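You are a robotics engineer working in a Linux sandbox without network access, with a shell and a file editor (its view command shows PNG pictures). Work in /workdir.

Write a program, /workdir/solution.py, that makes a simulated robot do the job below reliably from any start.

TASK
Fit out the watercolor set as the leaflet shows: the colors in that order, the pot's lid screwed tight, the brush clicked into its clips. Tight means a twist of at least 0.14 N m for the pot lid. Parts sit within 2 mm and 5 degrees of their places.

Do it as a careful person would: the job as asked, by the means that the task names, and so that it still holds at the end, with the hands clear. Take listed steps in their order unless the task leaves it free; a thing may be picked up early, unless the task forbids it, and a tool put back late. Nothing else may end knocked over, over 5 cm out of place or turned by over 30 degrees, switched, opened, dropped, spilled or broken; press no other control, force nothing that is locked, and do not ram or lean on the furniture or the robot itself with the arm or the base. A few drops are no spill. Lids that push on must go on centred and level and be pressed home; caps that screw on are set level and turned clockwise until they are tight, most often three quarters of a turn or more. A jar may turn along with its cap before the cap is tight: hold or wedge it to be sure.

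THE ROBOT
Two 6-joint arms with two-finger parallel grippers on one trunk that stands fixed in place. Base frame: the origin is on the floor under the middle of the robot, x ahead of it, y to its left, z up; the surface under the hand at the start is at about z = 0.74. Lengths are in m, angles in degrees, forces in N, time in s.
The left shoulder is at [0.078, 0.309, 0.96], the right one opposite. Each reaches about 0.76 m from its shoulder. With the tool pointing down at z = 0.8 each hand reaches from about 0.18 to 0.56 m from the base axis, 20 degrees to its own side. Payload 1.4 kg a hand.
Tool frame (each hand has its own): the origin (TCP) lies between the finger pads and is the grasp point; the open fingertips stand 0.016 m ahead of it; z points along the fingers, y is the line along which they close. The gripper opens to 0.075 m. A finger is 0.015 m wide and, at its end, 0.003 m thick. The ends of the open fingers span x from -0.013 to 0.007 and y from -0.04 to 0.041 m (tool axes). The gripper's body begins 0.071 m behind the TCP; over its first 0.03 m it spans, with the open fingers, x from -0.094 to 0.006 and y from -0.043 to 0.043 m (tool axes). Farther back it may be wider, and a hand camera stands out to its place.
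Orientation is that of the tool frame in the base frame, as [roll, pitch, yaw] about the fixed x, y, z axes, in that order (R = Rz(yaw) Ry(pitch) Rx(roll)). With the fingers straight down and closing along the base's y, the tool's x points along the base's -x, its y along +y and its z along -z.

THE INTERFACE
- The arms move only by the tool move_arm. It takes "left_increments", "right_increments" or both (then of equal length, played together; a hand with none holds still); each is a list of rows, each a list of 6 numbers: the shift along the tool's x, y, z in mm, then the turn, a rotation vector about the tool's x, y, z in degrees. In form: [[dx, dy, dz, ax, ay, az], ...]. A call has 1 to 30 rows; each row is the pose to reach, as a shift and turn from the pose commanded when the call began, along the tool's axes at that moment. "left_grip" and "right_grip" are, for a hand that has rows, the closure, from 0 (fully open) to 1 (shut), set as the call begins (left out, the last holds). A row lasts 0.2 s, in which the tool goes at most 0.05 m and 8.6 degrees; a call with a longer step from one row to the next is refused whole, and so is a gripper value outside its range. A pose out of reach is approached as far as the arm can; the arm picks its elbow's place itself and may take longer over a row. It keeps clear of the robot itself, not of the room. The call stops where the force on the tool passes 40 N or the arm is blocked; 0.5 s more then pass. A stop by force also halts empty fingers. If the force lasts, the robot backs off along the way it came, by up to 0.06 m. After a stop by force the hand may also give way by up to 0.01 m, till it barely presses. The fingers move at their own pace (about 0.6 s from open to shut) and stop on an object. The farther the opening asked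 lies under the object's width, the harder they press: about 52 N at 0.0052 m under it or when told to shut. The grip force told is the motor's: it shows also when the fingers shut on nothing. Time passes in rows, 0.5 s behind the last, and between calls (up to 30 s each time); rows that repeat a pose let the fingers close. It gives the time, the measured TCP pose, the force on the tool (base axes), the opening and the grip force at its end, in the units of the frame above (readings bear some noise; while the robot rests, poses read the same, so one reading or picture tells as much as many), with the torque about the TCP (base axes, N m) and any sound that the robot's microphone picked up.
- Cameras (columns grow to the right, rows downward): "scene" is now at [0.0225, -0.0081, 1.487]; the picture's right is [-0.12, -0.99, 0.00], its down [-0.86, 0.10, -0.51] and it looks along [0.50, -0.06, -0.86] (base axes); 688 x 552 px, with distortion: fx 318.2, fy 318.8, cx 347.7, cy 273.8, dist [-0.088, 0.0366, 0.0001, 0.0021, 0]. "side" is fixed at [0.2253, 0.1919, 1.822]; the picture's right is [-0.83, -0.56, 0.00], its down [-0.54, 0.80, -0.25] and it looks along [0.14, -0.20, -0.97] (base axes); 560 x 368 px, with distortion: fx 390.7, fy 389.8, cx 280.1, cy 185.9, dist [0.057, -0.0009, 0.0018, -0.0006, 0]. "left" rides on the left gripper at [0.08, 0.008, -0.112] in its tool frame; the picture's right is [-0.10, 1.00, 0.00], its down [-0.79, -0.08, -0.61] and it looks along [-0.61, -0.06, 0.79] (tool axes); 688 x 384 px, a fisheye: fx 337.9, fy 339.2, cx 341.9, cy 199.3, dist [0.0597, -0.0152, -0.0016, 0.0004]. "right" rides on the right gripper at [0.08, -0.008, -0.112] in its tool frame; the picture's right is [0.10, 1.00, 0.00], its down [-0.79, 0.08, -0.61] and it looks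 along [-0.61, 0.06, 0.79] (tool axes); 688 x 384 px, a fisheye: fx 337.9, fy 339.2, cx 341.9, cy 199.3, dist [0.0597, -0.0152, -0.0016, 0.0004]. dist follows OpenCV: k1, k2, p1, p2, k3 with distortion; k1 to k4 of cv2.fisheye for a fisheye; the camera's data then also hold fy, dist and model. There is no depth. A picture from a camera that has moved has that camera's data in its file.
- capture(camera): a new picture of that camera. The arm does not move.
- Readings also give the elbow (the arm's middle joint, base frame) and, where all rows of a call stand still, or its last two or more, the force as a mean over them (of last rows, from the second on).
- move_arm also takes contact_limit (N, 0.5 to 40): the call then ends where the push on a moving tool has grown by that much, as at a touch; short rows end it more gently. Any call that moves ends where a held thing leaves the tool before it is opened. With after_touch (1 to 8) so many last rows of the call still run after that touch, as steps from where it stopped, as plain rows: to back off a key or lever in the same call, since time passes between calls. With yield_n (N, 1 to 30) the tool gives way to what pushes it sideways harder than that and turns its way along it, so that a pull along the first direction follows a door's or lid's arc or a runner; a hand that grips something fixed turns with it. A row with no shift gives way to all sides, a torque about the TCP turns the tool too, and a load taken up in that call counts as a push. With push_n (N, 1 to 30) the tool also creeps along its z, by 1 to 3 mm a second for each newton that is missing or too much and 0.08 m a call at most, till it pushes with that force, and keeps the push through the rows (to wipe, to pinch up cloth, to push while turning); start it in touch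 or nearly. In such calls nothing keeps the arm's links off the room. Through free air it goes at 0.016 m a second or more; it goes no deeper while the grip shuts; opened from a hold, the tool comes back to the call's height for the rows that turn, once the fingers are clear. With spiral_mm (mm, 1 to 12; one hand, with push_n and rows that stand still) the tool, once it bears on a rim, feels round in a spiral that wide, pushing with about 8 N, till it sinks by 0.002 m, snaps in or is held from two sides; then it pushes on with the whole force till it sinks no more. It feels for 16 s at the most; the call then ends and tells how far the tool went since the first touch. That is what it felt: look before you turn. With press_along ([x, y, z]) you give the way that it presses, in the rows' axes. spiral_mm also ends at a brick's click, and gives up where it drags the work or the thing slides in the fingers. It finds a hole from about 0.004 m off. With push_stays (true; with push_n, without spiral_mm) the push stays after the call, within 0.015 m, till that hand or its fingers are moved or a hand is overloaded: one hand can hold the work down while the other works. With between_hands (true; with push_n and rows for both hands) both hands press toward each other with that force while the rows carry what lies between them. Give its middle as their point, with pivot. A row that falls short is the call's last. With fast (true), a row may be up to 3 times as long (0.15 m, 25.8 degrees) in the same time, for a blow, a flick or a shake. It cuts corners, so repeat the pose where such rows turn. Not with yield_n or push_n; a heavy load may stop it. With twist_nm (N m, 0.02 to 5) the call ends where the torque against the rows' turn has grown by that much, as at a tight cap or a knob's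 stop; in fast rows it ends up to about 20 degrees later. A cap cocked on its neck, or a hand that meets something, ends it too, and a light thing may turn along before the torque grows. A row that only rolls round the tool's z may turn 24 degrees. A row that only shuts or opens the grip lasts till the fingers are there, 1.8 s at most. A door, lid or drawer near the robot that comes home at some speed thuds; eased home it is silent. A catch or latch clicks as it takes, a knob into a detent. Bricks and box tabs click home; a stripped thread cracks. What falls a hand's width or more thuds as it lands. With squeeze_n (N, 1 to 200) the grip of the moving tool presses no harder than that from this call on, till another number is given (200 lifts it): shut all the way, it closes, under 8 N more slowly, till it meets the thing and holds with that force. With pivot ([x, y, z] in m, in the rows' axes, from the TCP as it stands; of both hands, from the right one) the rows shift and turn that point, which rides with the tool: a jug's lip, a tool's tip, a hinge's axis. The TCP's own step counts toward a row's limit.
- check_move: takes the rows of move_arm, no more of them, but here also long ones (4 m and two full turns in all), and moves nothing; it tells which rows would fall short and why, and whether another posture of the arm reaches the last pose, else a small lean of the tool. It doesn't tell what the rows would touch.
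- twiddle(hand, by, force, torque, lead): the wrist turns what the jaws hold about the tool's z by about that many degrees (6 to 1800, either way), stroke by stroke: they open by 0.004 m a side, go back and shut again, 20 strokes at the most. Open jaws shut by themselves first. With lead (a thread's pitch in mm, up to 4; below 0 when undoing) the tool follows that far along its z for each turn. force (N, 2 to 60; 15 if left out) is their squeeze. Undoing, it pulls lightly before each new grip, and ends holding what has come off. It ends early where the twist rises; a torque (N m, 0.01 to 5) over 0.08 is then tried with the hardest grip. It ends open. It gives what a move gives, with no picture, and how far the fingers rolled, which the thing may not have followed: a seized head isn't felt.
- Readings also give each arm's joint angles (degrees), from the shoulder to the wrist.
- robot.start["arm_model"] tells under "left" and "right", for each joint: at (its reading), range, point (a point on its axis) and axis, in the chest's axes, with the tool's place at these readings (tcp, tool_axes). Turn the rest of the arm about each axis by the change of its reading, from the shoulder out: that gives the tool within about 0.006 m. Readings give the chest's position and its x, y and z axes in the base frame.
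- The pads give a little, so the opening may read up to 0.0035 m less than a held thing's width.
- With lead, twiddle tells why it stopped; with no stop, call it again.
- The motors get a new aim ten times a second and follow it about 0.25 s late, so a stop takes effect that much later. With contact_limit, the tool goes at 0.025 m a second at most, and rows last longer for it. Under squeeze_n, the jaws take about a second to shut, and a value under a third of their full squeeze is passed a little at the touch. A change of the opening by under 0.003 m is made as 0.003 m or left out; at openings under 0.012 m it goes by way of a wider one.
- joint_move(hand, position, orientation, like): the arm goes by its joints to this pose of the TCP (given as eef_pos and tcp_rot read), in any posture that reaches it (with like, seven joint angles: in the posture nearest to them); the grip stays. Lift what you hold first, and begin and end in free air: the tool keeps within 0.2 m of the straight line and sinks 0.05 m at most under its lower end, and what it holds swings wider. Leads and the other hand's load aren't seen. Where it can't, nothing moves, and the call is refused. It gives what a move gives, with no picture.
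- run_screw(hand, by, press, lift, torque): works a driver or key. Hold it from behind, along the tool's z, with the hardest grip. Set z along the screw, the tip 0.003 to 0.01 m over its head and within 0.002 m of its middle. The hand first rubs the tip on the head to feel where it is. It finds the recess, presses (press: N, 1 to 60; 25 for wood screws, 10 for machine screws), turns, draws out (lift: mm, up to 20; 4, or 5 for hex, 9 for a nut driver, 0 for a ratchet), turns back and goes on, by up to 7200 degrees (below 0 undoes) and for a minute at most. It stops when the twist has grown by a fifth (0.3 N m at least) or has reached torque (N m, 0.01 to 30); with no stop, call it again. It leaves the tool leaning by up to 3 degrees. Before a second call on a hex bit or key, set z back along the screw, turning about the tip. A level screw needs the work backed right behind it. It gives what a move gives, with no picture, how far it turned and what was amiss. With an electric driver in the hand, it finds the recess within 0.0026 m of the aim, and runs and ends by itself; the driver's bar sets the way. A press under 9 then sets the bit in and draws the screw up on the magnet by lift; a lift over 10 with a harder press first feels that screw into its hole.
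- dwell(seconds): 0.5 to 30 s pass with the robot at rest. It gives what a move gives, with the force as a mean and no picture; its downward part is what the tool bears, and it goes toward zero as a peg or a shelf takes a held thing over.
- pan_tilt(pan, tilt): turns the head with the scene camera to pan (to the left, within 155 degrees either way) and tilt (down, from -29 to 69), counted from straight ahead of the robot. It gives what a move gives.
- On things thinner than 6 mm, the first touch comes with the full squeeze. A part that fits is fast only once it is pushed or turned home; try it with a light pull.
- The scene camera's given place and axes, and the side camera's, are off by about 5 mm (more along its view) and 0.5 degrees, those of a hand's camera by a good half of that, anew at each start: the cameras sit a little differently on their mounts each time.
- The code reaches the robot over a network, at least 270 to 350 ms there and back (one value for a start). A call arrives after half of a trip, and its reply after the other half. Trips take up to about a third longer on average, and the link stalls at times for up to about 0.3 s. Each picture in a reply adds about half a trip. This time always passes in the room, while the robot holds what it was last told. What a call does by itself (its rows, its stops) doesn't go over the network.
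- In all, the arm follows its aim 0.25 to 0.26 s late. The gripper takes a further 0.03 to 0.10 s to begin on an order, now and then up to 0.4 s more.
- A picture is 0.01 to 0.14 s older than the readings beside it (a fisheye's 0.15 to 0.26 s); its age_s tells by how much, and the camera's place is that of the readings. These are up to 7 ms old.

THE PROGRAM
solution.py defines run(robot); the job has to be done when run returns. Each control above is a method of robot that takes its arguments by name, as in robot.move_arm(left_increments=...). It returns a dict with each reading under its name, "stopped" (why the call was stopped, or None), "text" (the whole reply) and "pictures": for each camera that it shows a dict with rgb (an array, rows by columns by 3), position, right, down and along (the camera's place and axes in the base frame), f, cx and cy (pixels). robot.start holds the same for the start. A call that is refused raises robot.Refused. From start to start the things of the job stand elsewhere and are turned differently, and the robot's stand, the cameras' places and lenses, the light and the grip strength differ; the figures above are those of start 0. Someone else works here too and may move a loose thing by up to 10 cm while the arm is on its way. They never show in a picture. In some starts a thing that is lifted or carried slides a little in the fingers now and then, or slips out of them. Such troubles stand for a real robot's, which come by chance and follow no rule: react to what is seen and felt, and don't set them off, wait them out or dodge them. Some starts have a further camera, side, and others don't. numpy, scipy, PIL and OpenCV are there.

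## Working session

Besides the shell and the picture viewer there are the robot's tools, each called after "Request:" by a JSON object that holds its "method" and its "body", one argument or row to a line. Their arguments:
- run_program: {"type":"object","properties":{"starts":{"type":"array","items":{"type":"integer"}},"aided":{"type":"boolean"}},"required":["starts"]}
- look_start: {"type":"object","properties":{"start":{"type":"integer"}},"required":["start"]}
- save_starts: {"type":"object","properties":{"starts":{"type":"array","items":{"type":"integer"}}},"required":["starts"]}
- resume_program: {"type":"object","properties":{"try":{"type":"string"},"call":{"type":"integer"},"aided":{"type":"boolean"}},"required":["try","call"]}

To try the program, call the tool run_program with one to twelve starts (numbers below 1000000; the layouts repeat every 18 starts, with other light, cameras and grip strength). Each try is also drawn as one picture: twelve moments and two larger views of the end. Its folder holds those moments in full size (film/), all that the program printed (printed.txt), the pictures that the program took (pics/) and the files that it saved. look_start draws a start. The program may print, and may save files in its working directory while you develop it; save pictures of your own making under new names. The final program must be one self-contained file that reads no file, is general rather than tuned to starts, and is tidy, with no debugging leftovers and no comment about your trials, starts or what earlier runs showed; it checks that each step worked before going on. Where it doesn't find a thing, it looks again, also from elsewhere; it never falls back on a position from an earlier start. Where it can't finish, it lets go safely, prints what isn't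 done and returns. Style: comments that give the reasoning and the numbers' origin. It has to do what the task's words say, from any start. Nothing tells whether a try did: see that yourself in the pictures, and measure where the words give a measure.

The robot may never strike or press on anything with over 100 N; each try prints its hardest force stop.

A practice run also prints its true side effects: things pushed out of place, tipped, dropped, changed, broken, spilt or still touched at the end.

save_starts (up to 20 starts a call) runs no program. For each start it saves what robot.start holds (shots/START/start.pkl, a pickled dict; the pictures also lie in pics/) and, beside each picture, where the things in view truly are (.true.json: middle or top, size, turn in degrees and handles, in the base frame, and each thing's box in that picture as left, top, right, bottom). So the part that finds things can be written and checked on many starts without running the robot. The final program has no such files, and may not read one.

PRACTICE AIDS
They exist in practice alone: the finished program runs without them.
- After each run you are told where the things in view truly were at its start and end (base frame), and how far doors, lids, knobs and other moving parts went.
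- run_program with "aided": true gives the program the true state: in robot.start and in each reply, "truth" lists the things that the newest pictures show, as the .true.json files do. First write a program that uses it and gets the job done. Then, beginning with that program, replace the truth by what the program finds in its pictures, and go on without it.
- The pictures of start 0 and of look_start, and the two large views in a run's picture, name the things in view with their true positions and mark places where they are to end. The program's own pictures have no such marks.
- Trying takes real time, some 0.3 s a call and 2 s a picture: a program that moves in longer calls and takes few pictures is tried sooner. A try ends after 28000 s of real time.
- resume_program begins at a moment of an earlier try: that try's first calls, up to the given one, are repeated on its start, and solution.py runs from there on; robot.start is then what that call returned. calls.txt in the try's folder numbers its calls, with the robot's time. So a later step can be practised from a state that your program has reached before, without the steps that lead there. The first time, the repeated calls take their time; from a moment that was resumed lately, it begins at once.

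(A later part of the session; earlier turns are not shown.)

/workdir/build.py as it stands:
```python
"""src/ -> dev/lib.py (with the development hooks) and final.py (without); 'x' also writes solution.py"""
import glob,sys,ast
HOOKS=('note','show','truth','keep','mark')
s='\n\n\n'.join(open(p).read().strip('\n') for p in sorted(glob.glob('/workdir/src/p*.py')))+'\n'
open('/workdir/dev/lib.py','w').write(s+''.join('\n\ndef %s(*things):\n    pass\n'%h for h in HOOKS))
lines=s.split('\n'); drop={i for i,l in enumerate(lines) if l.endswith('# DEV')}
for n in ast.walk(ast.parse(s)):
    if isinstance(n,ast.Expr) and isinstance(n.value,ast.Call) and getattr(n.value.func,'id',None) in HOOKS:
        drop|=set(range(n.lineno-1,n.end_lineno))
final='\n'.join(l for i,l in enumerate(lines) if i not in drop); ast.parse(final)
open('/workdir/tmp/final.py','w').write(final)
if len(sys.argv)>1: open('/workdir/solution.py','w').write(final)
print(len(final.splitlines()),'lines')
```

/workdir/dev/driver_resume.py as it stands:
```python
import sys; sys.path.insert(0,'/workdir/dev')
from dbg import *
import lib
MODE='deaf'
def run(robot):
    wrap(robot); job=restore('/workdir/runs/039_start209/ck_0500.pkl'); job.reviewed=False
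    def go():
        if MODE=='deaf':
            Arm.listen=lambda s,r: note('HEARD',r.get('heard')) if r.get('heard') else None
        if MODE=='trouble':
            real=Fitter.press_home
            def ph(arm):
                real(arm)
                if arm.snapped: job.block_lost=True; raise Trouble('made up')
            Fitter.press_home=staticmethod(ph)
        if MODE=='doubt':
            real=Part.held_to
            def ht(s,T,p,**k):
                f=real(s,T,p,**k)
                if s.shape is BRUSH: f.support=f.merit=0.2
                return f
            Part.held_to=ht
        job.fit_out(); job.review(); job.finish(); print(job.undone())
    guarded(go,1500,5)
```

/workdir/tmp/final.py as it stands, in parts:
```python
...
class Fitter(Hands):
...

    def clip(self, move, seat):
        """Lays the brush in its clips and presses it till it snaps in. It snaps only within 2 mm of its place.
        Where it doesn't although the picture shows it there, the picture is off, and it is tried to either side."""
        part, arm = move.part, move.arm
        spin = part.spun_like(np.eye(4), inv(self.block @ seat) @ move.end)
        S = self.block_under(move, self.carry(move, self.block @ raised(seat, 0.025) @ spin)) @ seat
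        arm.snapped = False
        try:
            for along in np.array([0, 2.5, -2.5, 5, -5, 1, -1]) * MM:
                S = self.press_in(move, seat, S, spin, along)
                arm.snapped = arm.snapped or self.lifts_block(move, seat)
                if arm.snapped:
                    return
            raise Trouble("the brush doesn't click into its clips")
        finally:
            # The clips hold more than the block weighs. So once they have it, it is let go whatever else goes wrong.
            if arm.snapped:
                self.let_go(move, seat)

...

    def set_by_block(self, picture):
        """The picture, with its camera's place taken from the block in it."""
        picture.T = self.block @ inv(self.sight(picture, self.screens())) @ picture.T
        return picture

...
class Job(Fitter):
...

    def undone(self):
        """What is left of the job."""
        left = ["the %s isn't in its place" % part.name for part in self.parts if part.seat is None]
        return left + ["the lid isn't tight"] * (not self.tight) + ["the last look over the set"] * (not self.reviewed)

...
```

Request:
{"method": "resume_program", "body": {
  "try": "039_start209",
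  "call": 500,
  "aided": true
}}

```text
start 209: the program crashed; ended at 1170 s after 43 calls; force stops 0; side effects: none; picture: runs/043_start209/film.png
truly, at the start (base frame, m): paint set block middle [0.37, -0.006, 0.755], turned -78.0 degrees; pan rack middle [0.38, 0.286, 0.754], turned 77.0 degrees; pan rack middle [0.345, 0.159, 0.754], turned 175.0 degrees; watercolor cake middle [0.316, 0.227, 0.755], turned -93.0 degrees; watercolor cake middle [0.254, 0.408, 0.747], turned -27.0 degrees; watercolor cake middle [0.316, 0.279, 0.755], turned -87.0 degrees; watercolor cake middle [0.22, 0.072, 0.747], turned -50.0 degrees; watercolor cake middle [0.534, 0.2, 0.747], turned -104.0 degrees; watercolor cake middle [0.242, 0.303, 0.755], turned 53.0 degrees; watercolor cake middle [0.319, 0.368, 0.753], turned -172.0 degrees; watercolor cake middle [0.204, -0.059, 0.747], turned 108.0 degrees; water pot middle [0.526, 0.122, 0.763], turned 97.0 degrees; mixing dish middle [0.331, -0.214, 0.757], turned -85.0 degrees; pot lid middle [0.435, -0.35, 0.754], turned -27.0 degrees; travel brush middle [0.282, -0.266, 0.761], turned -82.0 degrees; pan board middle [0.35, 0.253, 0.744], turned -90.0 degrees
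truly, at the end (base frame, m): paint set block middle [0.367, -0.008, 0.755], turned -78.0 degrees; pan rack middle [0.342, 0.026, 0.759], turned -78.0 degrees; pan rack middle [0.401, 0.039, 0.759], turned 102.0 degrees; watercolor cake middle [0.393, 0.075, 0.768], turned 102.0 degrees; watercolor cake middle [0.398, 0.051, 0.768], turned -78.0 degrees; watercolor cake middle [0.404, 0.026, 0.768], turned 103.0 degrees; watercolor cake middle [0.409, 0.002, 0.768], turned -77.0 degrees; watercolor cake middle [0.335, 0.062, 0.768], turned -78.0 degrees; watercolor cake middle [0.34, 0.038, 0.768], turned -77.0 degrees; watercolor cake middle [0.345, 0.014, 0.768], turned 103.0 degrees; watercolor cake middle [0.35, -0.011, 0.768], turned -78.0 degrees; water pot middle [0.424, -0.062, 0.776], turned -141.0 degrees; mixing dish middle [0.361, -0.076, 0.762], turned -34.0 degrees; pot lid middle [0.424, -0.062, 0.795], turned 140.0 degrees; travel brush middle [0.302, -0.012, 0.769], turned -77.0 degrees; yellow t-shirt middle [0.372, -0.523, 0.762], its own corners (two of the hem, then the upper outer ends) [[0.321, -0.53, 0.745], [0.34, -0.521, 0.742], [0.41, -0.58, 0.741], [0.288, -0.445, 0.741]], the middle of its top edge [0.42, -0.479, 0.742], 22% lying open
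[]
Traceback (most recent call last):
  File "solution.py", line 24, in run
    guarded(go,1500,5)
    ~~~~~~~^^^^^^^^^^^
  File "/workdir/dev/dbg.py", line 119, in guarded
    note('END real %.0f'%(time.time()-T0))
    ~~~~^^^^^^^^^^^^^^^^^^^^^^^^^^^^^^^^^^
  File "/workdir/dev/dbg.py", line 112, in note
    if time.time()-T0>CAP[0] or TROUBLES[0]>CAP[1]: CAP[:]=1e9,1e9; raise Capped()
                                                                    ^^^^^^^^^^^^^^
dbg.Capped
```

```bash
cd /workdir && cp tmp/final.py solution.py; d=$(ls -dt runs/* | head -1); echo $d; grep -E "HEARD|pull|press|in clips|JUDGE brush|TRUE brush|TROUBLE|CRASH|END|Error" $d/notes.txt | cut -c1-170
```

```text
runs/043_start209
[516] in clips 0.58 0.0 [-1.   0.1  0.1] [ 0.2  0.1 -1.9] False
[516] TRUE brush [ 1.4 -0.6  1. ] tilt 6 yaw 1.0 [0.763, 0.775]
[517] HEARD snap
[517] press 10 [1.4, 1.9, 9.8] snap [-1.   0.4 -0.5]
[518] press 15 [-2.2, -1.1, 14.0] None [-1.3  0.2 -0.7]
[519] press 20 [-1.0, -1.8, 18.2] None [-1.6  0.1 -0.9]
[520] press 24 [1.2, 2.7, 20.9] None [-2.7 -1.3 -1.8]
[523] pull 6.059144162538166 gap -1.7 0.76 0.80
[531] JUDGE brush seated 0.65/0.77 wrong 0 0.40 free 0.65/0.78 [-0.9  0.1  0.1  0.1 -0.2  0. ] [-0.9  0.1  0.1  0.1 -0.2  0. ]
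[531] TRUE brush [ 0.4 -0.4  1. ] tilt 6 yaw 1.0 [0.763, 0.775]
[540] JUDGE brush seated 0.63/0.77 wrong 0 0.71 free 0.68/0.78 [ 0.3  0.2 -0.2  0.  -0.8  0. ] [-0.3  0.1 -0.2 -0.1 -0.2  0. ]
[540] TRUE brush [ 0.4 -0.4  1. ] tilt 6 yaw 1.0 [0.763, 0.775]
[543] END real 1506
```

```bash
cd /workdir && sed -i "s/guarded(go,1500,5)/guarded(go,1e9,5)/; s/^MODE='deaf'/MODE='trouble'/; s/if MODE=='doubt':/if MODE in('doubt','trouble'):/" dev/driver_resume.py && cp dev/driver_resume.py solution.py
```

```text
(no output)
```

Request:
{"method": "resume_program", "body": {
  "try": "039_start209",
  "call": 500,
  "aided": true
}}

```text
start 209: the program ran to its end; ended at 1109 s after 16 calls; force stops 0; side effects: pal brush is still touched; picture: runs/044_start209/film.png
truly, at the start (base frame, m): paint set block middle [0.37, -0.006, 0.755], turned -78.0 degrees; pan rack middle [0.38, 0.286, 0.754], turned 77.0 degrees; pan rack middle [0.345, 0.159, 0.754], turned 175.0 degrees; watercolor cake middle [0.316, 0.227, 0.755], turned -93.0 degrees; watercolor cake middle [0.254, 0.408, 0.747], turned -27.0 degrees; watercolor cake middle [0.316, 0.279, 0.755], turned -87.0 degrees; watercolor cake middle [0.22, 0.072, 0.747], turned -50.0 degrees; watercolor cake middle [0.534, 0.2, 0.747], turned -104.0 degrees; watercolor cake middle [0.242, 0.303, 0.755], turned 53.0 degrees; watercolor cake middle [0.319, 0.368, 0.753], turned -172.0 degrees; watercolor cake middle [0.204, -0.059, 0.747], turned 108.0 degrees; water pot middle [0.526, 0.122, 0.763], turned 97.0 degrees; mixing dish middle [0.331, -0.214, 0.757], turned -85.0 degrees; pot lid middle [0.435, -0.35, 0.754], turned -27.0 degrees; travel brush middle [0.282, -0.266, 0.761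], turned -82.0 degrees; pan board middle [0.35, 0.253, 0.744], turned -90.0 degrees
truly, at the end (base frame, m): paint set block middle [0.37, -0.006, 0.755], turned -78.0 degrees; pan rack middle [0.346, 0.027, 0.759], turned -78.0 degrees; pan rack middle [0.404, 0.04, 0.759], turned 102.0 degrees; watercolor cake middle [0.396, 0.076, 0.768], turned 102.0 degrees; watercolor cake middle [0.401, 0.052, 0.768], turned -78.0 degrees; watercolor cake middle [0.407, 0.028, 0.768], turned 103.0 degrees; watercolor cake middle [0.412, 0.003, 0.768], turned -77.0 degrees; watercolor cake middle [0.338, 0.063, 0.768], turned -78.0 degrees; watercolor cake middle [0.343, 0.039, 0.768], turned -77.0 degrees; watercolor cake middle [0.349, 0.015, 0.768], turned 103.0 degrees; watercolor cake middle [0.353, -0.01, 0.768], turned -78.0 degrees; water pot middle [0.427, -0.061, 0.776], turned -141.0 degrees; mixing dish middle [0.365, -0.074, 0.762], turned -34.0 degrees; pot lid middle [0.427, -0.061, 0.795], turned 140.0 degrees; travel brush middle [0.306, -0.011, 0.769], turned -78.0 degrees; brush and pot board middle [0.357, -0.265, 0.751], turned -82.0 degrees
```

```bash
cd /workdir && cp tmp/final.py solution.py; d=$(ls -dt runs/* | head -1); echo $d; grep -E "HEARD|pull|press|in clips|JUDGE brush|TRUE brush|TROUBLE|CRASH|END|Error|PLAN" $d/notes.txt | cut -c1-170
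```

```text
runs/044_start209
[500] PLAN brush right w 10 lean 0 0 cost 0.0 last
[516] in clips 0.58 0.0 [-0.8  0.2 -0.4] [-0.3 -0.3 -0.6] False
[516] TRUE brush [1.6 0.4 1. ] tilt 6 yaw 0.0 [0.763, 0.775]
[516] CRASH Traceback (most recent call last):
    S = self.press_in(move, seat, S, spin, along)
  File "/workdir/dev/lib.py", line 2335, in press_in
    self.press_home(arm)
TypeError: Part.held_to() missing 2 required positional arguments: 'T' and 'pictures'
[516] END real 43
```

```bash
cd /workdir && sed -i "s/real=Part.held_to/real2=Part.held_to/; s/f=real(s,T,p/f=real2(s,T,p/" dev/driver_resume.py && cp dev/driver_resume.py solution.py
```

```text
(no output)
```

Request:
{"method": "resume_program", "body": {
  "try": "039_start209",
  "call": 500,
  "aided": true
}}

```text
start 209: the program ran to its end; ended at 1169 s after 40 calls; force stops 0; side effects: none; picture: runs/045_start209/film.png
truly, at the start (base frame, m): paint set block middle [0.37, -0.006, 0.755], turned -78.0 degrees; pan rack middle [0.38, 0.286, 0.754], turned 77.0 degrees; pan rack middle [0.345, 0.159, 0.754], turned 175.0 degrees; watercolor cake middle [0.316, 0.227, 0.755], turned -93.0 degrees; watercolor cake middle [0.254, 0.408, 0.747], turned -27.0 degrees; watercolor cake middle [0.316, 0.279, 0.755], turned -87.0 degrees; watercolor cake middle [0.22, 0.072, 0.747], turned -50.0 degrees; watercolor cake middle [0.534, 0.2, 0.747], turned -104.0 degrees; watercolor cake middle [0.242, 0.303, 0.755], turned 53.0 degrees; watercolor cake middle [0.319, 0.368, 0.753], turned -172.0 degrees; watercolor cake middle [0.204, -0.059, 0.747], turned 108.0 degrees; water pot middle [0.526, 0.122, 0.763], turned 97.0 degrees; mixing dish middle [0.331, -0.214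, 0.757], turned -85.0 degrees; pot lid middle [0.435, -0.35, 0.754], turned -27.0 degrees; travel brush middle [0.282, -0.266, 0.761], turned -82.0 degrees; pan board middle [0.35, 0.253, 0.744], turned -90.0 degrees
truly, at the end (base frame, m): paint set block middle [0.37, -0.006, 0.755], turned -78.0 degrees; pan rack middle [0.346, 0.027, 0.759], turned -78.0 degrees; pan rack middle [0.404, 0.04, 0.759], turned 102.0 degrees; watercolor cake middle [0.396, 0.076, 0.768], turned 102.0 degrees; watercolor cake middle [0.401, 0.052, 0.768], turned -78.0 degrees; watercolor cake middle [0.407, 0.028, 0.768], turned 103.0 degrees; watercolor cake middle [0.412, 0.003, 0.768], turned -77.0 degrees; watercolor cake middle [0.338, 0.063, 0.768], turned -78.0 degrees; watercolor cake middle [0.343, 0.039, 0.768], turned -77.0 degrees; watercolor cake middle [0.349, 0.015, 0.768], turned 103.0 degrees; watercolor cake middle [0.353, -0.01, 0.768], turned -78.0 degrees; water pot middle [0.427, -0.061, 0.776], turned -141.0 degrees; mixing dish middle [0.365, -0.074, 0.762], turned -34.0 degrees; pot lid middle [0.427, -0.061, 0.795], turned 140.0 degrees; travel brush middle [0.305, -0.01, 0.769], turned -77.0 degrees; yellow t-shirt middle [0.372, -0.523, 0.762], its own corners (two of the hem, then the upper outer ends) [[0.321, -0.53, 0.745], [0.34, -0.521, 0.742], [0.41, -0.58, 0.741], [0.288, -0.445, 0.741]], the middle of its top edge [0.42, -0.479, 0.742], 22% lying open
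Setback: made up
[]
```

```bash
cd /workdir && cp tmp/final.py solution.py; d=$(ls -dt runs/* | head -1); echo $d; grep -E "HEARD|pull|press|in clips|JUDGE brush|TRUE brush|TROUBLE|CRASH|END|Error|PLAN" $d/notes.txt | cut -c1-170
```

```text
runs/045_start209
[500] PLAN brush right w 10 lean 0 0 cost 0.0 last
[517] in clips 0.56 0.0 [-1.1 -0.5 -0. ] [-0.1 -0.8 -1.2] False
[517] TRUE brush [ 1.4 -0.6  1. ] tilt 7 yaw 1.0 [0.763, 0.775]
[518] press 10 [-0.8, 0.1, 9.5] snap [-0.8  0.4 -0.6]
[519] press 15 [0.5, 0.7, 12.3] None [-0.8  0.3 -0.7]
[523] TROUBLE made up
[537] JUDGE brush seated 0.20/0.20 wrong 0 0.20 free 0.64/0.81 [-0.4 -0.1  0.   0.2 -0.5 -0. ] [-0.4 -0.1 -0.1  0.1 -0.2  0. ]
[537] TRUE brush [ 0.4 -0.4  1. ] tilt 7 yaw 1.0 [0.763, 0.775]
[540] END real 124
```

```bash
cd /workdir && python build.py x && python dev/lint.py && cp solution.py tmp/solution_046.py && cmp solution.py tmp/final.py && grep -nE "open\(|pickle|truth|note\(\"|mark\(|show\(|DEV|import os|import sys" solution.py; python - <<'E'
s=open('/workdir/solution.py').read()
compile(s,'s','exec')
print(s[s.index('    def clip('):s.index('    def set_by_block')])
print(s[s.index('    def undone'):])
E
```

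```text
2683 lines
named once: []
attributes never read: set()
long: []
    def clip(self, move, seat):
        """Lays the brush in its clips and presses it till it snaps in. It snaps only within 2 mm of its place.
        Where it doesn't although the picture shows it there, the picture is off, and it is tried to either side."""
        part, arm = move.part, move.arm
        spin = part.spun_like(np.eye(4), inv(self.block @ seat) @ move.end)
        S = self.block_under(move, self.carry(move, self.block @ raised(seat, 0.025) @ spin)) @ seat
        arm.snapped = False
        try:
            for along in np.array([0, 2.5, -2.5, 5, -5, 1, -1]) * MM:
                S = self.press_in(move, seat, S, spin, along)
                arm.snapped = arm.snapped or self.lifts_block(move, seat)
                if arm.snapped:
                    return
            raise Trouble("the brush doesn't click into its clips")
        finally:
            # The clips hold more than the block weighs. So once they have it, it is let go whatever else goes wrong.
            if arm.snapped:
                self.let_go(move, seat)

    def press_in(self, move, seat, S, spin, along):
        """Nothing in the clips sets the brush lengthwise, so it is laid in them anew till the picture shows it
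        within about 1 mm of `along` from its seat S, and pressed then. Returns the seat as it was last seen."""
        part, arm = move.part, move.arm
        for attempt in range(6):
            hand = S @ shift(0, 0, along) @ spin @ inv(move.held)
            arm.settle(raised(hand, 8 * MM), UP, MM, 2 * MM)
            arm.glide(raised(hand, -2.5 * MM), step=2 * MM)
            picture, _ = self.in_hand(move)
            S = self.block_under(move, picture) @ seat
            between_clips = loosely(S @ spin, (1.5, 1.5, 10), (1.5, 1.5, 30))
            fit = part.fit(arm.hand @ move.held, [picture], between_clips, wobble=STEADY)
            off = apply(inv(S) @ fit.T, part.middle) - part.middle - (0, 0, along)
            if arm.snapped or np.linalg.norm(off[:2]) < 2.5 * MM and abs(off[2]) < (0.8 + 0.15 * attempt) * MM:
                self.press_home(arm)
                break
            arm.lift(0.012)
        return S

    def lifts_block(self, move, seat):
        """Lifts the brush off its clips. Where they have caught it unheard, the block tips up with it, so that the
        picture shows no gap between the brush and its seat. Then the block is set back."""
        arm, hand = move.arm, move.arm.hand
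        arm.lift(0.02)
        picture, fits = arm.look(), []
        for motion in (np.eye(4), arm.hand @ inv(hand)):
            screens = [(motion @ T, solid) for T, solid in self.screens()]
            screens += [(arm.hand @ move.held, solid) for solid in move.part.shape.solids]
            fits.append(block_in_view(picture, motion @ self.block, 4, screens, self.laden_block()))
        fit = max(fits, key=lambda f: f.support)
        gap = (arm.hand @ move.held - fit.T @ seat)[2, 3]
        fast = fit.support > 0.55 and gap < 5 * MM
        if fast:
            arm.glide(hand, step=2 * MM)
        return fast

    @staticmethod
    def press_home(arm):
        """Bears down harder and harder, and once more after the snap. From 25 N on the handle slides in the fingers."""
        hand = arm.hand
        for force in (10, 15, 20, 24):
            snapped = arm.snapped
            arm.press([hand], force)
            if snapped and force > 10:
                break
        arm.press([hand], 0)

    def judge(self, part, seat, pictures, benefit=0.03):
        """Notes where a part on the block is, and tells whether that is its seat. A free fit can bend to
        stray edges, so the seat is held against the likely wrong poses, each with the same play.
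        The seat has the benefit of the doubt by so much support."""
        S = self.block @ seat
        options = dict(screens=self.screens(part) + [(self.block, BLOCK.solids[0])], wobble=sigmas(0.4, 0.08))
        seated, *others = [part.held_to(S @ T, pictures, **options) for T in (np.eye(4), *perches(part))]
        wrong = max(others, key=lambda fit: fit.support)
        free = part.refine(np.array([wrong.T, seated.T, part.T]), pictures, **options)
        home = (seated.merit + benefit > 0.43 and seated.support + benefit > max(wrong.support, free.support - 0.12, 0.48)
                and not part.mistaken(seated.T, pictures))
        # The brush has snapped in, and to take it again would lift the block. So it counts unless it plainly lies aside.
        aside = free.merit > 0.55 and np.linalg.norm(apply(inv(S) @ free.T, part.middle)[:2]) > 8 * MM
        if home or part.shape is BRUSH and not aside:
            # The seat leaves it play sideways; what the fit has in height and tilt is noise.
            play = to_twist(about(-seat[:3, 3], inv(self.block) @ seated.T @ inv(seat))) * (1, 1, 0, 0, 0, 1)
            part.seat = about(seat[:3, 3], from_twist(play)) @ seat
            part.T, part.last_seen = self.block @ part.seat, S[:3, 3]
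        elif free.merit > 0.42:
            part.lies(part.spun_like(free.T, S), self.terrain(part))
        else:
            part.T = part.seat = None
        return part.seat is not None


    def undone(self):
        """What is left of the job."""
        left = ["the %s isn't in its place" % part.name for part in self.parts if part.seat is None]
        return left + ["the lid isn't tight"] * (not self.tight) + ["the last look over the set"] * (not self.reviewed)

    def finish(self):
        """Sets down whatever is held, and takes the hands away."""
        for _ in range(4):
            try:
                self.recover()
                return self.park()
            except SETBACKS as trouble:
                print("Setback:", trouble)


def run(robot):
    job = Job(robot)
    try:
        job.explore()
        for _ in range(3):
            job.fit_out()
            try:
                job.review()
            except SETBACKS as trouble:
                print("Setback:", trouble)
                continue
            if not job.undone():
                break
    except SETBACKS as trouble:
        print("Stopped:", trouble)
    finally:
        job.finish()
    print("Not done: " + "; ".join(job.undone()) if job.undone() else "The set is fitted out.")
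```

Request:
{"method": "run_program", "body": {
  "starts": [310,311,312,313,314,315,316,317,318,319],
  "aided": false
}}

```text
start 310: the program ran to its end; ended at 1323 s after 597 calls; force stops 0; side effects: none; picture: runs/046_start310/film.png
truly, at the start (base frame, m): paint set block middle [0.405, -0.085, 0.755], turned 83.0 degrees; pan rack middle [0.438, 0.161, 0.754], turned -89.0 degrees; pan rack middle [0.485, 0.288, 0.752], turned -13.0 degrees; watercolor cake middle [0.364, 0.134, 0.755], turned -92.0 degrees; watercolor cake middle [0.382, 0.079, 0.755], turned 27.0 degrees; watercolor cake middle [0.364, 0.186, 0.755], turned -86.0 degrees; watercolor cake middle [0.274, 0.105, 0.755], turned 167.0 degrees; watercolor cake middle [0.523, 0.081, 0.755], turned 170.0 degrees; watercolor cake middle [0.504, 0.18, 0.755], turned -31.0 degrees; watercolor cake middle [0.377, 0.26, 0.755], turned -157.0 degrees; watercolor cake middle [0.571, 0.014, 0.747], turned -174.0 degrees; water pot middle [0.558, -0.26, 0.758], turned 95.0 degrees; mixing dish middle [0.378, -0.319, 0.757], turned 116.0 degrees; pot lid middle [0.237, -0.316, 0.746], turned -109.0 degrees; travel brush middle [0.325, -0.335, 0.761], turned -90.0 degrees; pan board middle [0.398, 0.16, 0.744], turned -89.0 degrees
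truly, at the end (base frame, m): paint set block middle [0.405, -0.085, 0.755], turned 83.0 degrees; pan rack middle [0.416, -0.125, 0.759], turned -97.0 degrees; pan rack middle [0.356, -0.117, 0.759], turned -97.0 degrees; watercolor cake middle [0.351, -0.154, 0.768], turned -97.0 degrees; watercolor cake middle [0.354, -0.129, 0.768], turned 83.0 degrees; watercolor cake middle [0.357, -0.105, 0.768], turned -97.0 degrees; watercolor cake middle [0.36, -0.08, 0.768], turned -97.0 degrees; watercolor cake middle [0.411, -0.162, 0.768], turned 83.0 degrees; watercolor cake middle [0.414, -0.137, 0.768], turned -97.0 degrees; watercolor cake middle [0.418, -0.113, 0.768], turned 83.0 degrees; watercolor cake middle [0.42, -0.088, 0.768], turned 83.0 degrees; water pot middle [0.37, -0.014, 0.776], turned 23.0 degrees; mixing dish middle [0.433, -0.022, 0.762], turned -178.0 degrees; pot lid middle [0.37, -0.014, 0.795], turned 137.0 degrees; travel brush middle [0.467, -0.103, 0.769], turned 83.0 degrees; yellow t-shirt middle [0.422, -0.623, 0.762], its own corners (two of the hem, then the upper outer ends) [[0.371, -0.63, 0.745], [0.39, -0.621, 0.742], [0.46, -0.68, 0.741], [0.338, -0.545, 0.741]], the middle of its top edge [0.47, -0.579, 0.742], 22% lying open
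Setback: the rack lies otherwise than was thought
Setback: the pot lies otherwise than was thought
The set is fitted out.

start 311: the program ran to its end; ended at 1439 s after 668 calls; force stops 0; side effects: none; picture: runs/046_start311/film.png
truly, at the start (base frame, m): paint set block middle [0.448, -0.007, 0.755], turned -176.0 degrees; pan rack middle [0.49, 0.253, 0.754], turned -90.0 degrees; pan rack middle [0.628, 0.024, 0.746], turned 96.0 degrees; watercolor cake middle [0.43, 0.213, 0.755], turned 70.0 degrees; watercolor cake middle [0.477, 0.133, 0.752], turned -16.0 degrees; watercolor cake middle [0.422, 0.29, 0.755], turned -16.0 degrees; watercolor cake middle [0.554, 0.279, 0.755], turned -79.0 degrees; watercolor cake middle [0.546, 0.368, 0.753], turned -162.0 degrees; watercolor cake middle [0.563, 0.147, 0.755], turned 140.0 degrees; watercolor cake middle [0.465, 0.358, 0.755], turned 159.0 degrees; watercolor cake middle [0.284, 0.209, 0.747], turned -18.0 degrees; water pot middle [0.637, -0.113, 0.763], turned 171.0 degrees; mixing dish middle [0.422, -0.301, 0.757], turned 53.0 degrees; pot lid middle [0.726, -0.241, 0.746], turned 120.0 degrees; travel brush middle [0.351, -0.24, 0.761], turned -88.0 degrees; pan board middle [0.45, 0.253, 0.744], turned -90.0 degrees
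truly, at the end (base frame, m): paint set block middle [0.448, -0.007, 0.755], turned -176.0 degrees; pan rack middle [0.485, 0.011, 0.759], turned 4.0 degrees; pan rack middle [0.489, -0.049, 0.759], turned 4.0 degrees; watercolor cake middle [0.526, -0.047, 0.768], turned -176.0 degrees; watercolor cake middle [0.502, -0.048, 0.768], turned 4.0 degrees; watercolor cake middle [0.476, -0.05, 0.768], turned 4.0 degrees; watercolor cake middle [0.452, -0.052, 0.768], turned 4.0 degrees; watercolor cake middle [0.523, 0.013, 0.768], turned -176.0 degrees; watercolor cake middle [0.498, 0.012, 0.768], turned -176.0 degrees; watercolor cake middle [0.473, 0.01, 0.768], turned -176.0 degrees; watercolor cake middle [0.447, 0.008, 0.768], turned -176.0 degrees; water pot middle [0.385, -0.055, 0.776], turned 138.0 degrees; mixing dish middle [0.38, 0.008, 0.762], turned 61.0 degrees; pot lid middle [0.385, -0.055, 0.795], turned 20.0 degrees; travel brush middle [0.453, 0.057, 0.769], turned -176.0 degrees; yellow t-shirt middle [0.472, -0.523, 0.762], its own corners (two of the hem, then the upper outer ends) [[0.421, -0.53, 0.745], [0.44, -0.521, 0.742], [0.51, -0.58, 0.741], [0.388, -0.445, 0.741]], the middle of its top edge [0.52, -0.479, 0.742], 22% lying open
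Setback: the yellow cake doesn't go in
The set is fitted out.

start 312: the program ran to its end; ended at 1763 s after 809 calls; force stops 0; side effects: none; picture: runs/046_start312/film.png
truly, at the start (base frame, m): paint set block middle [0.516, -0.053, 0.755], turned -6.0 degrees; pan rack middle [0.493, 0.198, 0.754], turned -91.0 degrees; pan rack middle [0.561, 0.318, 0.753], turned 15.0 degrees; watercolor cake middle [0.418, 0.15, 0.755], turned 24.0 degrees; watercolor cake middle [0.574, 0.122, 0.755], turned 141.0 degrees; watercolor cake middle [0.419, 0.225, 0.755], turned -88.0 degrees; watercolor cake middle [0.594, 0.194, 0.753], turned -150.0 degrees; watercolor cake middle [0.314, -0.023, 0.747], turned 165.0 degrees; watercolor cake middle [0.621, 0.069, 0.747], turned -91.0 degrees; watercolor cake middle [0.465, 0.317, 0.751], turned -93.0 degrees; watercolor cake middle [0.482, 0.067, 0.749], turned -97.0 degrees; water pot middle [0.271, -0.151, 0.763], turned 152.0 degrees; mixing dish middle [0.466, -0.31, 0.757], turned -83.0 degrees; pot lid middle [0.64, -0.256, 0.746], turned -126.0 degrees; travel brush middle [0.353, -0.288, 0.761], turned -88.0 degrees; brush and pot board middle [0.429, -0.296, 0.751], turned -88.0 degrees
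truly, at the end (base frame, m): paint set block middle [0.518, -0.052, 0.755], turned -7.0 degrees; pan rack middle [0.485, -0.004, 0.759], turned -7.0 degrees; pan rack middle [0.479, -0.064, 0.759], turned -7.0 degrees; watercolor cake middle [0.448, 0.001, 0.768], turned -7.0 degrees; watercolor cake middle [0.473, -0.002, 0.768], turned 173.0 degrees; watercolor cake middle [0.497, -0.006, 0.768], turned -7.0 degrees; watercolor cake middle [0.523, -0.009, 0.768], turned 173.0 degrees; watercolor cake middle [0.442, -0.06, 0.768], turned 173.0 degrees; watercolor cake middle [0.466, -0.063, 0.768], turned -6.0 degrees; watercolor cake middle [0.491, -0.066, 0.768], turned 174.0 degrees; watercolor cake middle [0.516, -0.069, 0.768], turned 174.0 degrees; water pot middle [0.589, -0.016, 0.776], turned 88.0 degrees; mixing dish middle [0.581, -0.079, 0.762], turned -104.0 degrees; pot lid middle [0.589, -0.016, 0.795], turned 26.0 degrees; travel brush middle [0.501, -0.115, 0.769], turned -7.0 degrees; yellow t-shirt middle [0.472, -0.573, 0.762], its own corners (two of the hem, then the upper outer ends) [[0.421, -0.58, 0.745], [0.44, -0.571, 0.742], [0.51, -0.63, 0.741], [0.388, -0.495, 0.741]], the middle of its top edge [0.52, -0.529, 0.742], 22% lying open
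Setback: the pink cake doesn't sit right
Setback: the fingers don't get hold of the pink cake
Setback: the fingers don't get hold of the pink cake
Setback: the purple cake lies otherwise than was thought
Setback: the green cake lies otherwise than was thought
Setback: the brown cake doesn't sit right
The set is fitted out.

start 313: the program ran to its end; ended at 1697 s after 744 calls; force stops 0; side effects: none; picture: runs/046_start313/film.png
truly, at the start (base frame, m): paint set block middle [0.536, -0.106, 0.755], turned -96.0 degrees; pan rack middle [0.548, 0.157, 0.754], turned -91.0 degrees; pan rack middle [0.678, 0.101, 0.751], turned -169.0 degrees; watercolor cake middle [0.494, 0.131, 0.755], turned 48.0 degrees; watercolor cake middle [0.329, 0.221, 0.747], turned -115.0 degrees; watercolor cake middle [0.475, 0.184, 0.755], turned -88.0 degrees; watercolor cake middle [0.343, -0.087, 0.747], turned 177.0 degrees; watercolor cake middle [0.35, 0.077, 0.749], turned 167.0 degrees; watercolor cake middle [0.536, 0.052, 0.755], turned 164.0 degrees; watercolor cake middle [0.476, 0.254, 0.755], turned 0.0 degrees; watercolor cake middle [0.621, 0.251, 0.755], turned -82.0 degrees; water pot middle [0.389, -0.202, 0.763], turned -97.0 degrees; mixing dish middle [0.461, -0.314, 0.757], turned -96.0 degrees; pot lid middle [0.567, -0.389, 0.754], turned 23.0 degrees; travel brush middle [0.415, -0.343, 0.761], turned -97.0 degrees; brush and pot board middle [0.488, -0.363, 0.751], turned -97.0 degrees
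truly, at the end (base frame, m): paint set block middle [0.534, -0.106, 0.755], turned -96.0 degrees; pan rack middle [0.522, -0.066, 0.759], turned -96.0 degrees; pan rack middle [0.582, -0.073, 0.759], turned -96.0 degrees; watercolor cake middle [0.586, -0.036, 0.768], turned 84.0 degrees; watercolor cake middle [0.583, -0.061, 0.768], turned -96.0 degrees; watercolor cake middle [0.581, -0.086, 0.768], turned 84.0 degrees; watercolor cake middle [0.578, -0.111, 0.768], turned 84.0 degrees; watercolor cake middle [0.526, -0.029, 0.768], turned 84.0 degrees; watercolor cake middle [0.523, -0.054, 0.768], turned 83.0 degrees; watercolor cake middle [0.521, -0.079, 0.768], turned 84.0 degrees; watercolor cake middle [0.518, -0.103, 0.768], turned -96.0 degrees; water pot middle [0.571, -0.176, 0.776], turned 56.0 degrees; mixing dish middle [0.508, -0.169, 0.762], turned 65.0 degrees; pot lid middle [0.571, -0.176, 0.795], turned -62.0 degrees; travel brush middle [0.472, -0.09, 0.769], turned -96.0 degrees; brush and pot board middle [0.488, -0.363, 0.751], turned -97.0 degrees
Setback: the lid doesn't sit right
The set is fitted out.

start 314: the program ran to its end; ended at 1270 s after 590 calls; force stops 0; side effects: none; picture: runs/046_start314/film.png
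truly, at the start (base frame, m): paint set block middle [0.432, -0.013, 0.755], turned -97.0 degrees; pan rack middle [0.44, 0.253, 0.754], turned -90.0 degrees; pan rack middle [0.566, -0.163, 0.746], turned -1.0 degrees; watercolor cake middle [0.392, 0.227, 0.755], turned -175.0 degrees; watercolor cake middle [0.623, 0.168, 0.747], turned 50.0 degrees; watercolor cake middle [0.366, 0.279, 0.755], turned -87.0 degrees; watercolor cake middle [0.229, 0.232, 0.747], turned 68.0 degrees; watercolor cake middle [0.235, -0.108, 0.747], turned -132.0 degrees; watercolor cake middle [0.292, -0.014, 0.747], turned -108.0 degrees; watercolor cake middle [0.393, 0.359, 0.755], turned 6.0 degrees; watercolor cake middle [0.307, 0.237, 0.755], turned -176.0 degrees; water pot middle [0.579, -0.265, 0.763], turned -91.0 degrees; mixing dish middle [0.351, -0.242, 0.757], turned -143.0 degrees; pot lid middle [0.532, -0.393, 0.746], turned -3.0 degrees; travel brush middle [0.3, -0.273, 0.761], turned -87.0 degrees; pan board middle [0.4, 0.253, 0.744], turned -90.0 degrees
truly, at the end (base frame, m): paint set block middle [0.43, -0.014, 0.755], turned -97.0 degrees; pan rack middle [0.418, 0.026, 0.759], turned 83.0 degrees; pan rack middle [0.478, 0.019, 0.759], turned 83.0 degrees; watercolor cake middle [0.482, 0.056, 0.768], turned -97.0 degrees; watercolor cake middle [0.479, 0.032, 0.768], turned 83.0 degrees; watercolor cake middle [0.476, 0.006, 0.768], turned 84.0 degrees; watercolor cake middle [0.474, -0.019, 0.768], turned 83.0 degrees; watercolor cake middle [0.422, 0.063, 0.768], turned 83.0 degrees; watercolor cake middle [0.42, 0.038, 0.768], turned -97.0 degrees; watercolor cake middle [0.416, 0.013, 0.768], turned -97.0 degrees; watercolor cake middle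 [0.414, -0.012, 0.768], turned 84.0 degrees; water pot middle [0.466, -0.084, 0.776], turned -126.0 degrees; mixing dish middle [0.403, -0.077, 0.762], turned 93.0 degrees; pot lid middle [0.466, -0.084, 0.795], turned 42.0 degrees; travel brush middle [0.368, 0.004, 0.769], turned -97.0 degrees; yellow t-shirt middle [0.422, -0.523, 0.762], its own corners (two of the hem, then the upper outer ends) [[0.371, -0.53, 0.745], [0.39, -0.521, 0.742], [0.46, -0.58, 0.741], [0.338, -0.445, 0.741]], the middle of its top edge [0.47, -0.479, 0.742], 22% lying open
Setback: the rack doesn't go in
The set is fitted out.

start 315: the program ran to its end; ended at 1789 s after 802 calls; force stops 0; side effects: none; picture: runs/046_start315/film.png
truly, at the start (base frame, m): paint set block middle [0.555, -0.007, 0.755], turned -175.0 degrees; pan rack middle [0.544, 0.268, 0.754], turned -90.0 degrees; pan rack middle [0.339, 0.215, 0.751], turned 81.0 degrees; watercolor cake middle [0.466, 0.227, 0.755], turned -93.0 degrees; watercolor cake middle [0.378, 0.03, 0.747], turned -16.0 degrees; watercolor cake middle [0.458, 0.301, 0.755], turned -114.0 degrees; watercolor cake middle [0.583, 0.354, 0.755], turned 40.0 degrees; watercolor cake middle [0.328, 0.0, 0.747], turned -32.0 degrees; watercolor cake middle [0.683, 0.122, 0.747], turned 105.0 degrees; watercolor cake middle [0.474, 0.356, 0.755], turned 35.0 degrees; watercolor cake middle [0.681, 0.197, 0.747], turned 167.0 degrees; water pot middle [0.599, -0.43, 0.758], turned -178.0 degrees; mixing dish middle [0.49, -0.298, 0.757], turned -101.0 degrees; pot lid middle [0.344, -0.134, 0.746], turned -159.0 degrees; travel brush middle [0.451, -0.23, 0.761], turned -103.0 degrees; pan board middle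 [0.5, 0.253, 0.744], turned -90.0 degrees
truly, at the end (base frame, m): paint set block middle [0.555, -0.007, 0.755], turned -175.0 degrees; pan rack middle [0.597, -0.048, 0.759], turned -175.0 degrees; pan rack middle [0.592, 0.012, 0.759], turned 5.0 degrees; watercolor cake middle [0.635, -0.044, 0.768], turned -176.0 degrees; watercolor cake middle [0.61, -0.046, 0.768], turned 5.0 degrees; watercolor cake middle [0.585, -0.049, 0.768], turned -176.0 degrees; watercolor cake middle [0.56, -0.051, 0.768], turned 5.0 degrees; watercolor cake middle [0.629, 0.016, 0.768], turned 5.0 degrees; watercolor cake middle [0.605, 0.014, 0.768], turned 5.0 degrees; watercolor cake middle [0.58, 0.011, 0.768], turned 5.0 degrees; watercolor cake middle [0.555, 0.009, 0.768], turned -175.0 degrees; water pot middle [0.494, -0.057, 0.776], turned 172.0 degrees; mixing dish middle [0.487, 0.007, 0.762], turned -45.0 degrees; pot lid middle [0.494, -0.057, 0.795], turned -90.0 degrees; travel brush middle [0.559, 0.057, 0.769], turned -175.0 degrees; yellow t-shirt middle [0.522, -0.523, 0.762], its own corners (two of the hem, then the upper outer ends) [[0.471, -0.53, 0.745], [0.49, -0.521, 0.742], [0.56, -0.58, 0.741], [0.438, -0.445, 0.741]], the middle of its top edge [0.57, -0.479, 0.742], 22% lying open
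Setback: the rack lies otherwise than was thought
Setback: the pot doesn't go in
Setback: the lid doesn't go in
Setback: the lid doesn't go in
The set is fitted out.

start 316: the program ran to its end; ended at 1354 s after 587 calls; force stops 0; side effects: none; picture: runs/046_start316/film.png
truly, at the start (base frame, m): paint set block middle [0.554, -0.008, 0.755], turned -97.0 degrees; pan rack middle [0.547, 0.291, 0.754], turned -91.0 degrees; pan rack middle [0.63, 0.34, 0.754], turned -59.0 degrees; watercolor cake middle [0.498, 0.219, 0.755], turned 8.0 degrees; watercolor cake middle [0.564, 0.199, 0.755], turned -86.0 degrees; watercolor cake middle [0.466, 0.279, 0.755], turned -87.0 degrees; watercolor cake middle [0.374, 0.079, 0.747], turned 80.0 degrees; watercolor cake middle [0.416, 0.136, 0.752], turned 179.0 degrees; watercolor cake middle [0.336, 0.356, 0.747], turned -2.0 degrees; watercolor cake middle [0.496, 0.351, 0.755], turned 47.0 degrees; watercolor cake middle [0.368, -0.035, 0.747], turned 150.0 degrees; water pot middle [0.312, -0.112, 0.763], turned -131.0 degrees; mixing dish middle [0.494, -0.303, 0.757], turned 152.0 degrees; pot lid middle [0.327, -0.249, 0.746], turned -162.0 degrees; travel brush middle [0.439, -0.251, 0.761], turned -89.0 degrees; pan board middle [0.5, 0.253, 0.744], turned -90.0 degrees
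truly, at the end (base frame, m): paint set block middle [0.555, -0.007, 0.755], turned -96.0 degrees; pan rack middle [0.543, 0.032, 0.759], turned 84.0 degrees; pan rack middle [0.603, 0.026, 0.759], turned -96.0 degrees; watercolor cake middle [0.607, 0.063, 0.768], turned 84.0 degrees; watercolor cake middle [0.604, 0.038, 0.768], turned -96.0 degrees; watercolor cake middle [0.602, 0.014, 0.768], turned -96.0 degrees; watercolor cake middle [0.599, -0.012, 0.768], turned 84.0 degrees; watercolor cake middle [0.547, 0.07, 0.768], turned -97.0 degrees; watercolor cake middle [0.544, 0.045, 0.768], turned 84.0 degrees; watercolor cake middle [0.541, 0.02, 0.768], turned -96.0 degrees; watercolor cake middle [0.538, -0.004, 0.768], turned -96.0 degrees; water pot middle [0.591, -0.077, 0.776], turned -64.0 degrees; mixing dish middle [0.527, -0.07, 0.762], turned 173.0 degrees; pot lid middle [0.591, -0.077, 0.795], turned -67.0 degrees; travel brush middle [0.492, 0.01, 0.769], turned -96.0 degrees; yellow t-shirt middle [0.522, -0.523, 0.762], its own corners (two of the hem, then the upper outer ends) [[0.471, -0.53, 0.745], [0.49, -0.521, 0.742], [0.56, -0.58, 0.741], [0.438, -0.445, 0.741]], the middle of its top edge [0.57, -0.479, 0.742], 22% lying open
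Setback: the pot isn't where it was
The set is fitted out.

start 317: the program ran to its end; ended at 1238 s after 539 calls; force stops 0; side effects: none; picture: runs/046_start317/film.png
truly, at the start (base frame, m): paint set block middle [0.37, -0.006, 0.755], turned -78.0 degrees; pan rack middle [0.38, 0.286, 0.754], turned 77.0 degrees; pan rack middle [0.345, 0.159, 0.754], turned 175.0 degrees; watercolor cake middle [0.316, 0.227, 0.755], turned -93.0 degrees; watercolor cake middle [0.254, 0.408, 0.747], turned -27.0 degrees; watercolor cake middle [0.316, 0.279, 0.755], turned -87.0 degrees; watercolor cake middle [0.22, 0.072, 0.747], turned -50.0 degrees; watercolor cake middle [0.534, 0.2, 0.747], turned -104.0 degrees; watercolor cake middle [0.242, 0.303, 0.755], turned 53.0 degrees; watercolor cake middle [0.319, 0.368, 0.753], turned -172.0 degrees; watercolor cake middle [0.204, -0.059, 0.747], turned 108.0 degrees; water pot middle [0.526, 0.122, 0.763], turned 97.0 degrees; mixing dish middle [0.331, -0.214, 0.757], turned -85.0 degrees; pot lid middle [0.435, -0.35, 0.754], turned -27.0 degrees; travel brush middle [0.282, -0.266, 0.761], turned -82.0 degrees; pan board middle [0.35, 0.253, 0.744], turned -90.0 degrees
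truly, at the end (base frame, m): paint set block middle [0.37, -0.006, 0.755], turned -78.0 degrees; pan rack middle [0.345, 0.028, 0.759], turned -78.0 degrees; pan rack middle [0.405, 0.04, 0.759], turned 102.0 degrees; watercolor cake middle [0.397, 0.076, 0.768], turned 103.0 degrees; watercolor cake middle [0.402, 0.052, 0.768], turned -77.0 degrees; watercolor cake middle [0.408, 0.027, 0.768], turned 103.0 degrees; watercolor cake middle [0.413, 0.004, 0.768], turned -77.0 degrees; watercolor cake middle [0.337, 0.064, 0.768], turned -78.0 degrees; watercolor cake middle [0.342, 0.04, 0.768], turned -78.0 degrees; watercolor cake middle [0.348, 0.016, 0.768], turned 102.0 degrees; watercolor cake middle [0.354, -0.009, 0.768], turned -78.0 degrees; water pot middle [0.427, -0.062, 0.776], turned -149.0 degrees; mixing dish middle [0.365, -0.075, 0.762], turned -27.0 degrees; pot lid middle [0.427, -0.062, 0.795], turned 63.0 degrees; travel brush middle [0.305, -0.01, 0.769], turned -78.0 degrees; yellow t-shirt middle [0.372, -0.523, 0.762], its own corners (two of the hem, then the upper outer ends) [[0.321, -0.53, 0.745], [0.34, -0.521, 0.742], [0.41, -0.58, 0.741], [0.288, -0.445, 0.741]], the middle of its top edge [0.42, -0.479, 0.742], 22% lying open
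Setback: the orange cake isn't where it was
The set is fitted out.

start 318: the program ran to its end; ended at 1584 s after 709 calls; force stops 1, the hardest at 43 N; side effects: none; picture: runs/046_start318/film.png
truly, at the start (base frame, m): paint set block middle [0.508, -0.08, 0.755], turned 9.0 degrees; pan rack middle [0.53, 0.154, 0.754], turned -89.0 degrees; pan rack middle [0.615, 0.133, 0.754], turned -178.0 degrees; watercolor cake middle [0.456, 0.127, 0.755], turned -92.0 degrees; watercolor cake middle [0.363, 0.196, 0.755], turned 84.0 degrees; watercolor cake middle [0.456, 0.179, 0.755], turned -86.0 degrees; watercolor cake middle [0.703, 0.076, 0.747], turned -70.0 degrees; watercolor cake middle [0.7, -0.032, 0.747], turned -169.0 degrees; watercolor cake middle [0.361, -0.025, 0.747], turned -17.0 degrees; watercolor cake middle [0.44, 0.28, 0.749], turned -95.0 degrees; watercolor cake middle [0.567, 0.272, 0.752], turned -179.0 degrees; water pot middle [0.412, -0.22, 0.763], turned 107.0 degrees; mixing dish middle [0.528, -0.33, 0.757], turned 12.0 degrees; pot lid middle [0.592, -0.251, 0.754], turned 69.0 degrees; travel brush middle [0.425, -0.335, 0.761], turned -90.0 degrees; brush and pot board middle [0.5, -0.345, 0.751], turned -90.0 degrees
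truly, at the end (base frame, m): paint set block middle [0.509, -0.08, 0.755], turned 9.0 degrees; pan rack middle [0.473, -0.102, 0.759], turned -172.0 degrees; pan rack middle [0.465, -0.042, 0.759], turned -171.0 degrees; watercolor cake middle [0.428, -0.047, 0.768], turned 8.0 degrees; watercolor cake middle [0.452, -0.044, 0.768], turned -171.0 degrees; watercolor cake middle [0.477, -0.04, 0.768], turned 8.0 degrees; watercolor cake middle [0.502, -0.036, 0.768], turned 8.0 degrees; watercolor cake middle [0.436, -0.107, 0.768], turned -172.0 degrees; watercolor cake middle [0.461, -0.104, 0.768], turned 8.0 degrees; watercolor cake middle [0.486, -0.1, 0.768], turned 8.0 degrees; watercolor cake middle [0.511, -0.097, 0.768], turned 8.0 degrees; water pot middle [0.568, -0.026, 0.776], turned 38.0 degrees; mixing dish middle [0.577, -0.089, 0.762], turned 3.0 degrees; pot lid middle [0.568, -0.026, 0.795], turned -9.0 degrees; travel brush middle [0.509, -0.145, 0.769], turned 9.0 degrees; brush and pot board middle [0.499, -0.345, 0.751], turned -90.0 degrees
Setback: the left arm was stopped: stopped in row 4 (left hand): the held thing left the tool; the commanded pose is now the measured one
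Setback: the left arm was stopped: stopped in row 6 (left hand): the held thing left the tool; the commanded pose is now the measured one
Setback: the pink cake lies otherwise than was thought
Setback: the left arm was stopped: stopped in row 9 (left hand): the force on the tool passed its limit at 43 N (the readings are from after the stop); the commanded pose is now the measured one
The set is fitted out.

start 319: the program ran to its end; ended at 1339 s after 591 calls; force stops 0; side effects: none; picture: runs/046_start319/film.png
truly, at the start (base frame, m): paint set block middle [0.574, 0.015, 0.755], turned -90.0 degrees; pan rack middle [0.578, 0.258, 0.754], turned 94.0 degrees; pan rack middle [0.728, 0.03, 0.746], turned 86.0 degrees; watercolor cake middle [0.516, 0.227, 0.755], turned -93.0 degrees; watercolor cake middle [0.418, 0.381, 0.747], turned 147.0 degrees; watercolor cake middle [0.516, 0.279, 0.755], turned -87.0 degrees; watercolor cake middle [0.374, 0.32, 0.747], turned -143.0 degrees; watercolor cake middle [0.453, 0.158, 0.755], turned -109.0 degrees; watercolor cake middle [0.432, 0.307, 0.755], turned 114.0 degrees; watercolor cake middle [0.555, 0.379, 0.751], turned -176.0 degrees; watercolor cake middle [0.605, 0.361, 0.755], turned 122.0 degrees; water pot middle [0.71, -0.263, 0.763], turned -35.0 degrees; mixing dish middle [0.518, -0.239, 0.757], turned 93.0 degrees; pot lid middle [0.425, -0.082, 0.746], turned -165.0 degrees; travel brush middle [0.475, -0.235, 0.761], turned -90.0 degrees; brush and pot board middle [0.55, -0.245, 0.751], turned -90.0 degrees
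truly, at the end (base frame, m): paint set block middle [0.565, 0.014, 0.755], turned -89.0 degrees; pan rack middle [0.548, 0.051, 0.759], turned 91.0 degrees; pan rack middle [0.608, 0.053, 0.759], turned 91.0 degrees; watercolor cake middle [0.607, 0.091, 0.768], turned -89.0 degrees; watercolor cake middle [0.608, 0.065, 0.768], turned 91.0 degrees; watercolor cake middle [0.608, 0.041, 0.768], turned -89.0 degrees; watercolor cake middle [0.609, 0.015, 0.768], turned -89.0 degrees; watercolor cake middle [0.547, 0.089, 0.768], turned -89.0 degrees; watercolor cake middle [0.548, 0.063, 0.768], turned -89.0 degrees; watercolor cake middle [0.548, 0.038, 0.768], turned 92.0 degrees; watercolor cake middle [0.549, 0.013, 0.768], turned 91.0 degrees; water pot middle [0.611, -0.051, 0.776], turned -101.0 degrees; mixing dish middle [0.547, -0.052, 0.762], turned -87.0 degrees; pot lid middle [0.611, -0.051, 0.795], turned 2.0 degrees; travel brush middle [0.501, 0.022, 0.769], turned -89.0 degrees; yellow t-shirt middle [0.572, -0.523, 0.762], its own corners (two of the hem, then the upper outer ends) [[0.521, -0.53, 0.745], [0.54, -0.521, 0.742], [0.61, -0.58, 0.741], [0.488, -0.445, 0.741]], the middle of its top edge [0.62, -0.479, 0.742], 22% lying open
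Setback: the green cake lies otherwise than was thought
The set is fitted out.
```

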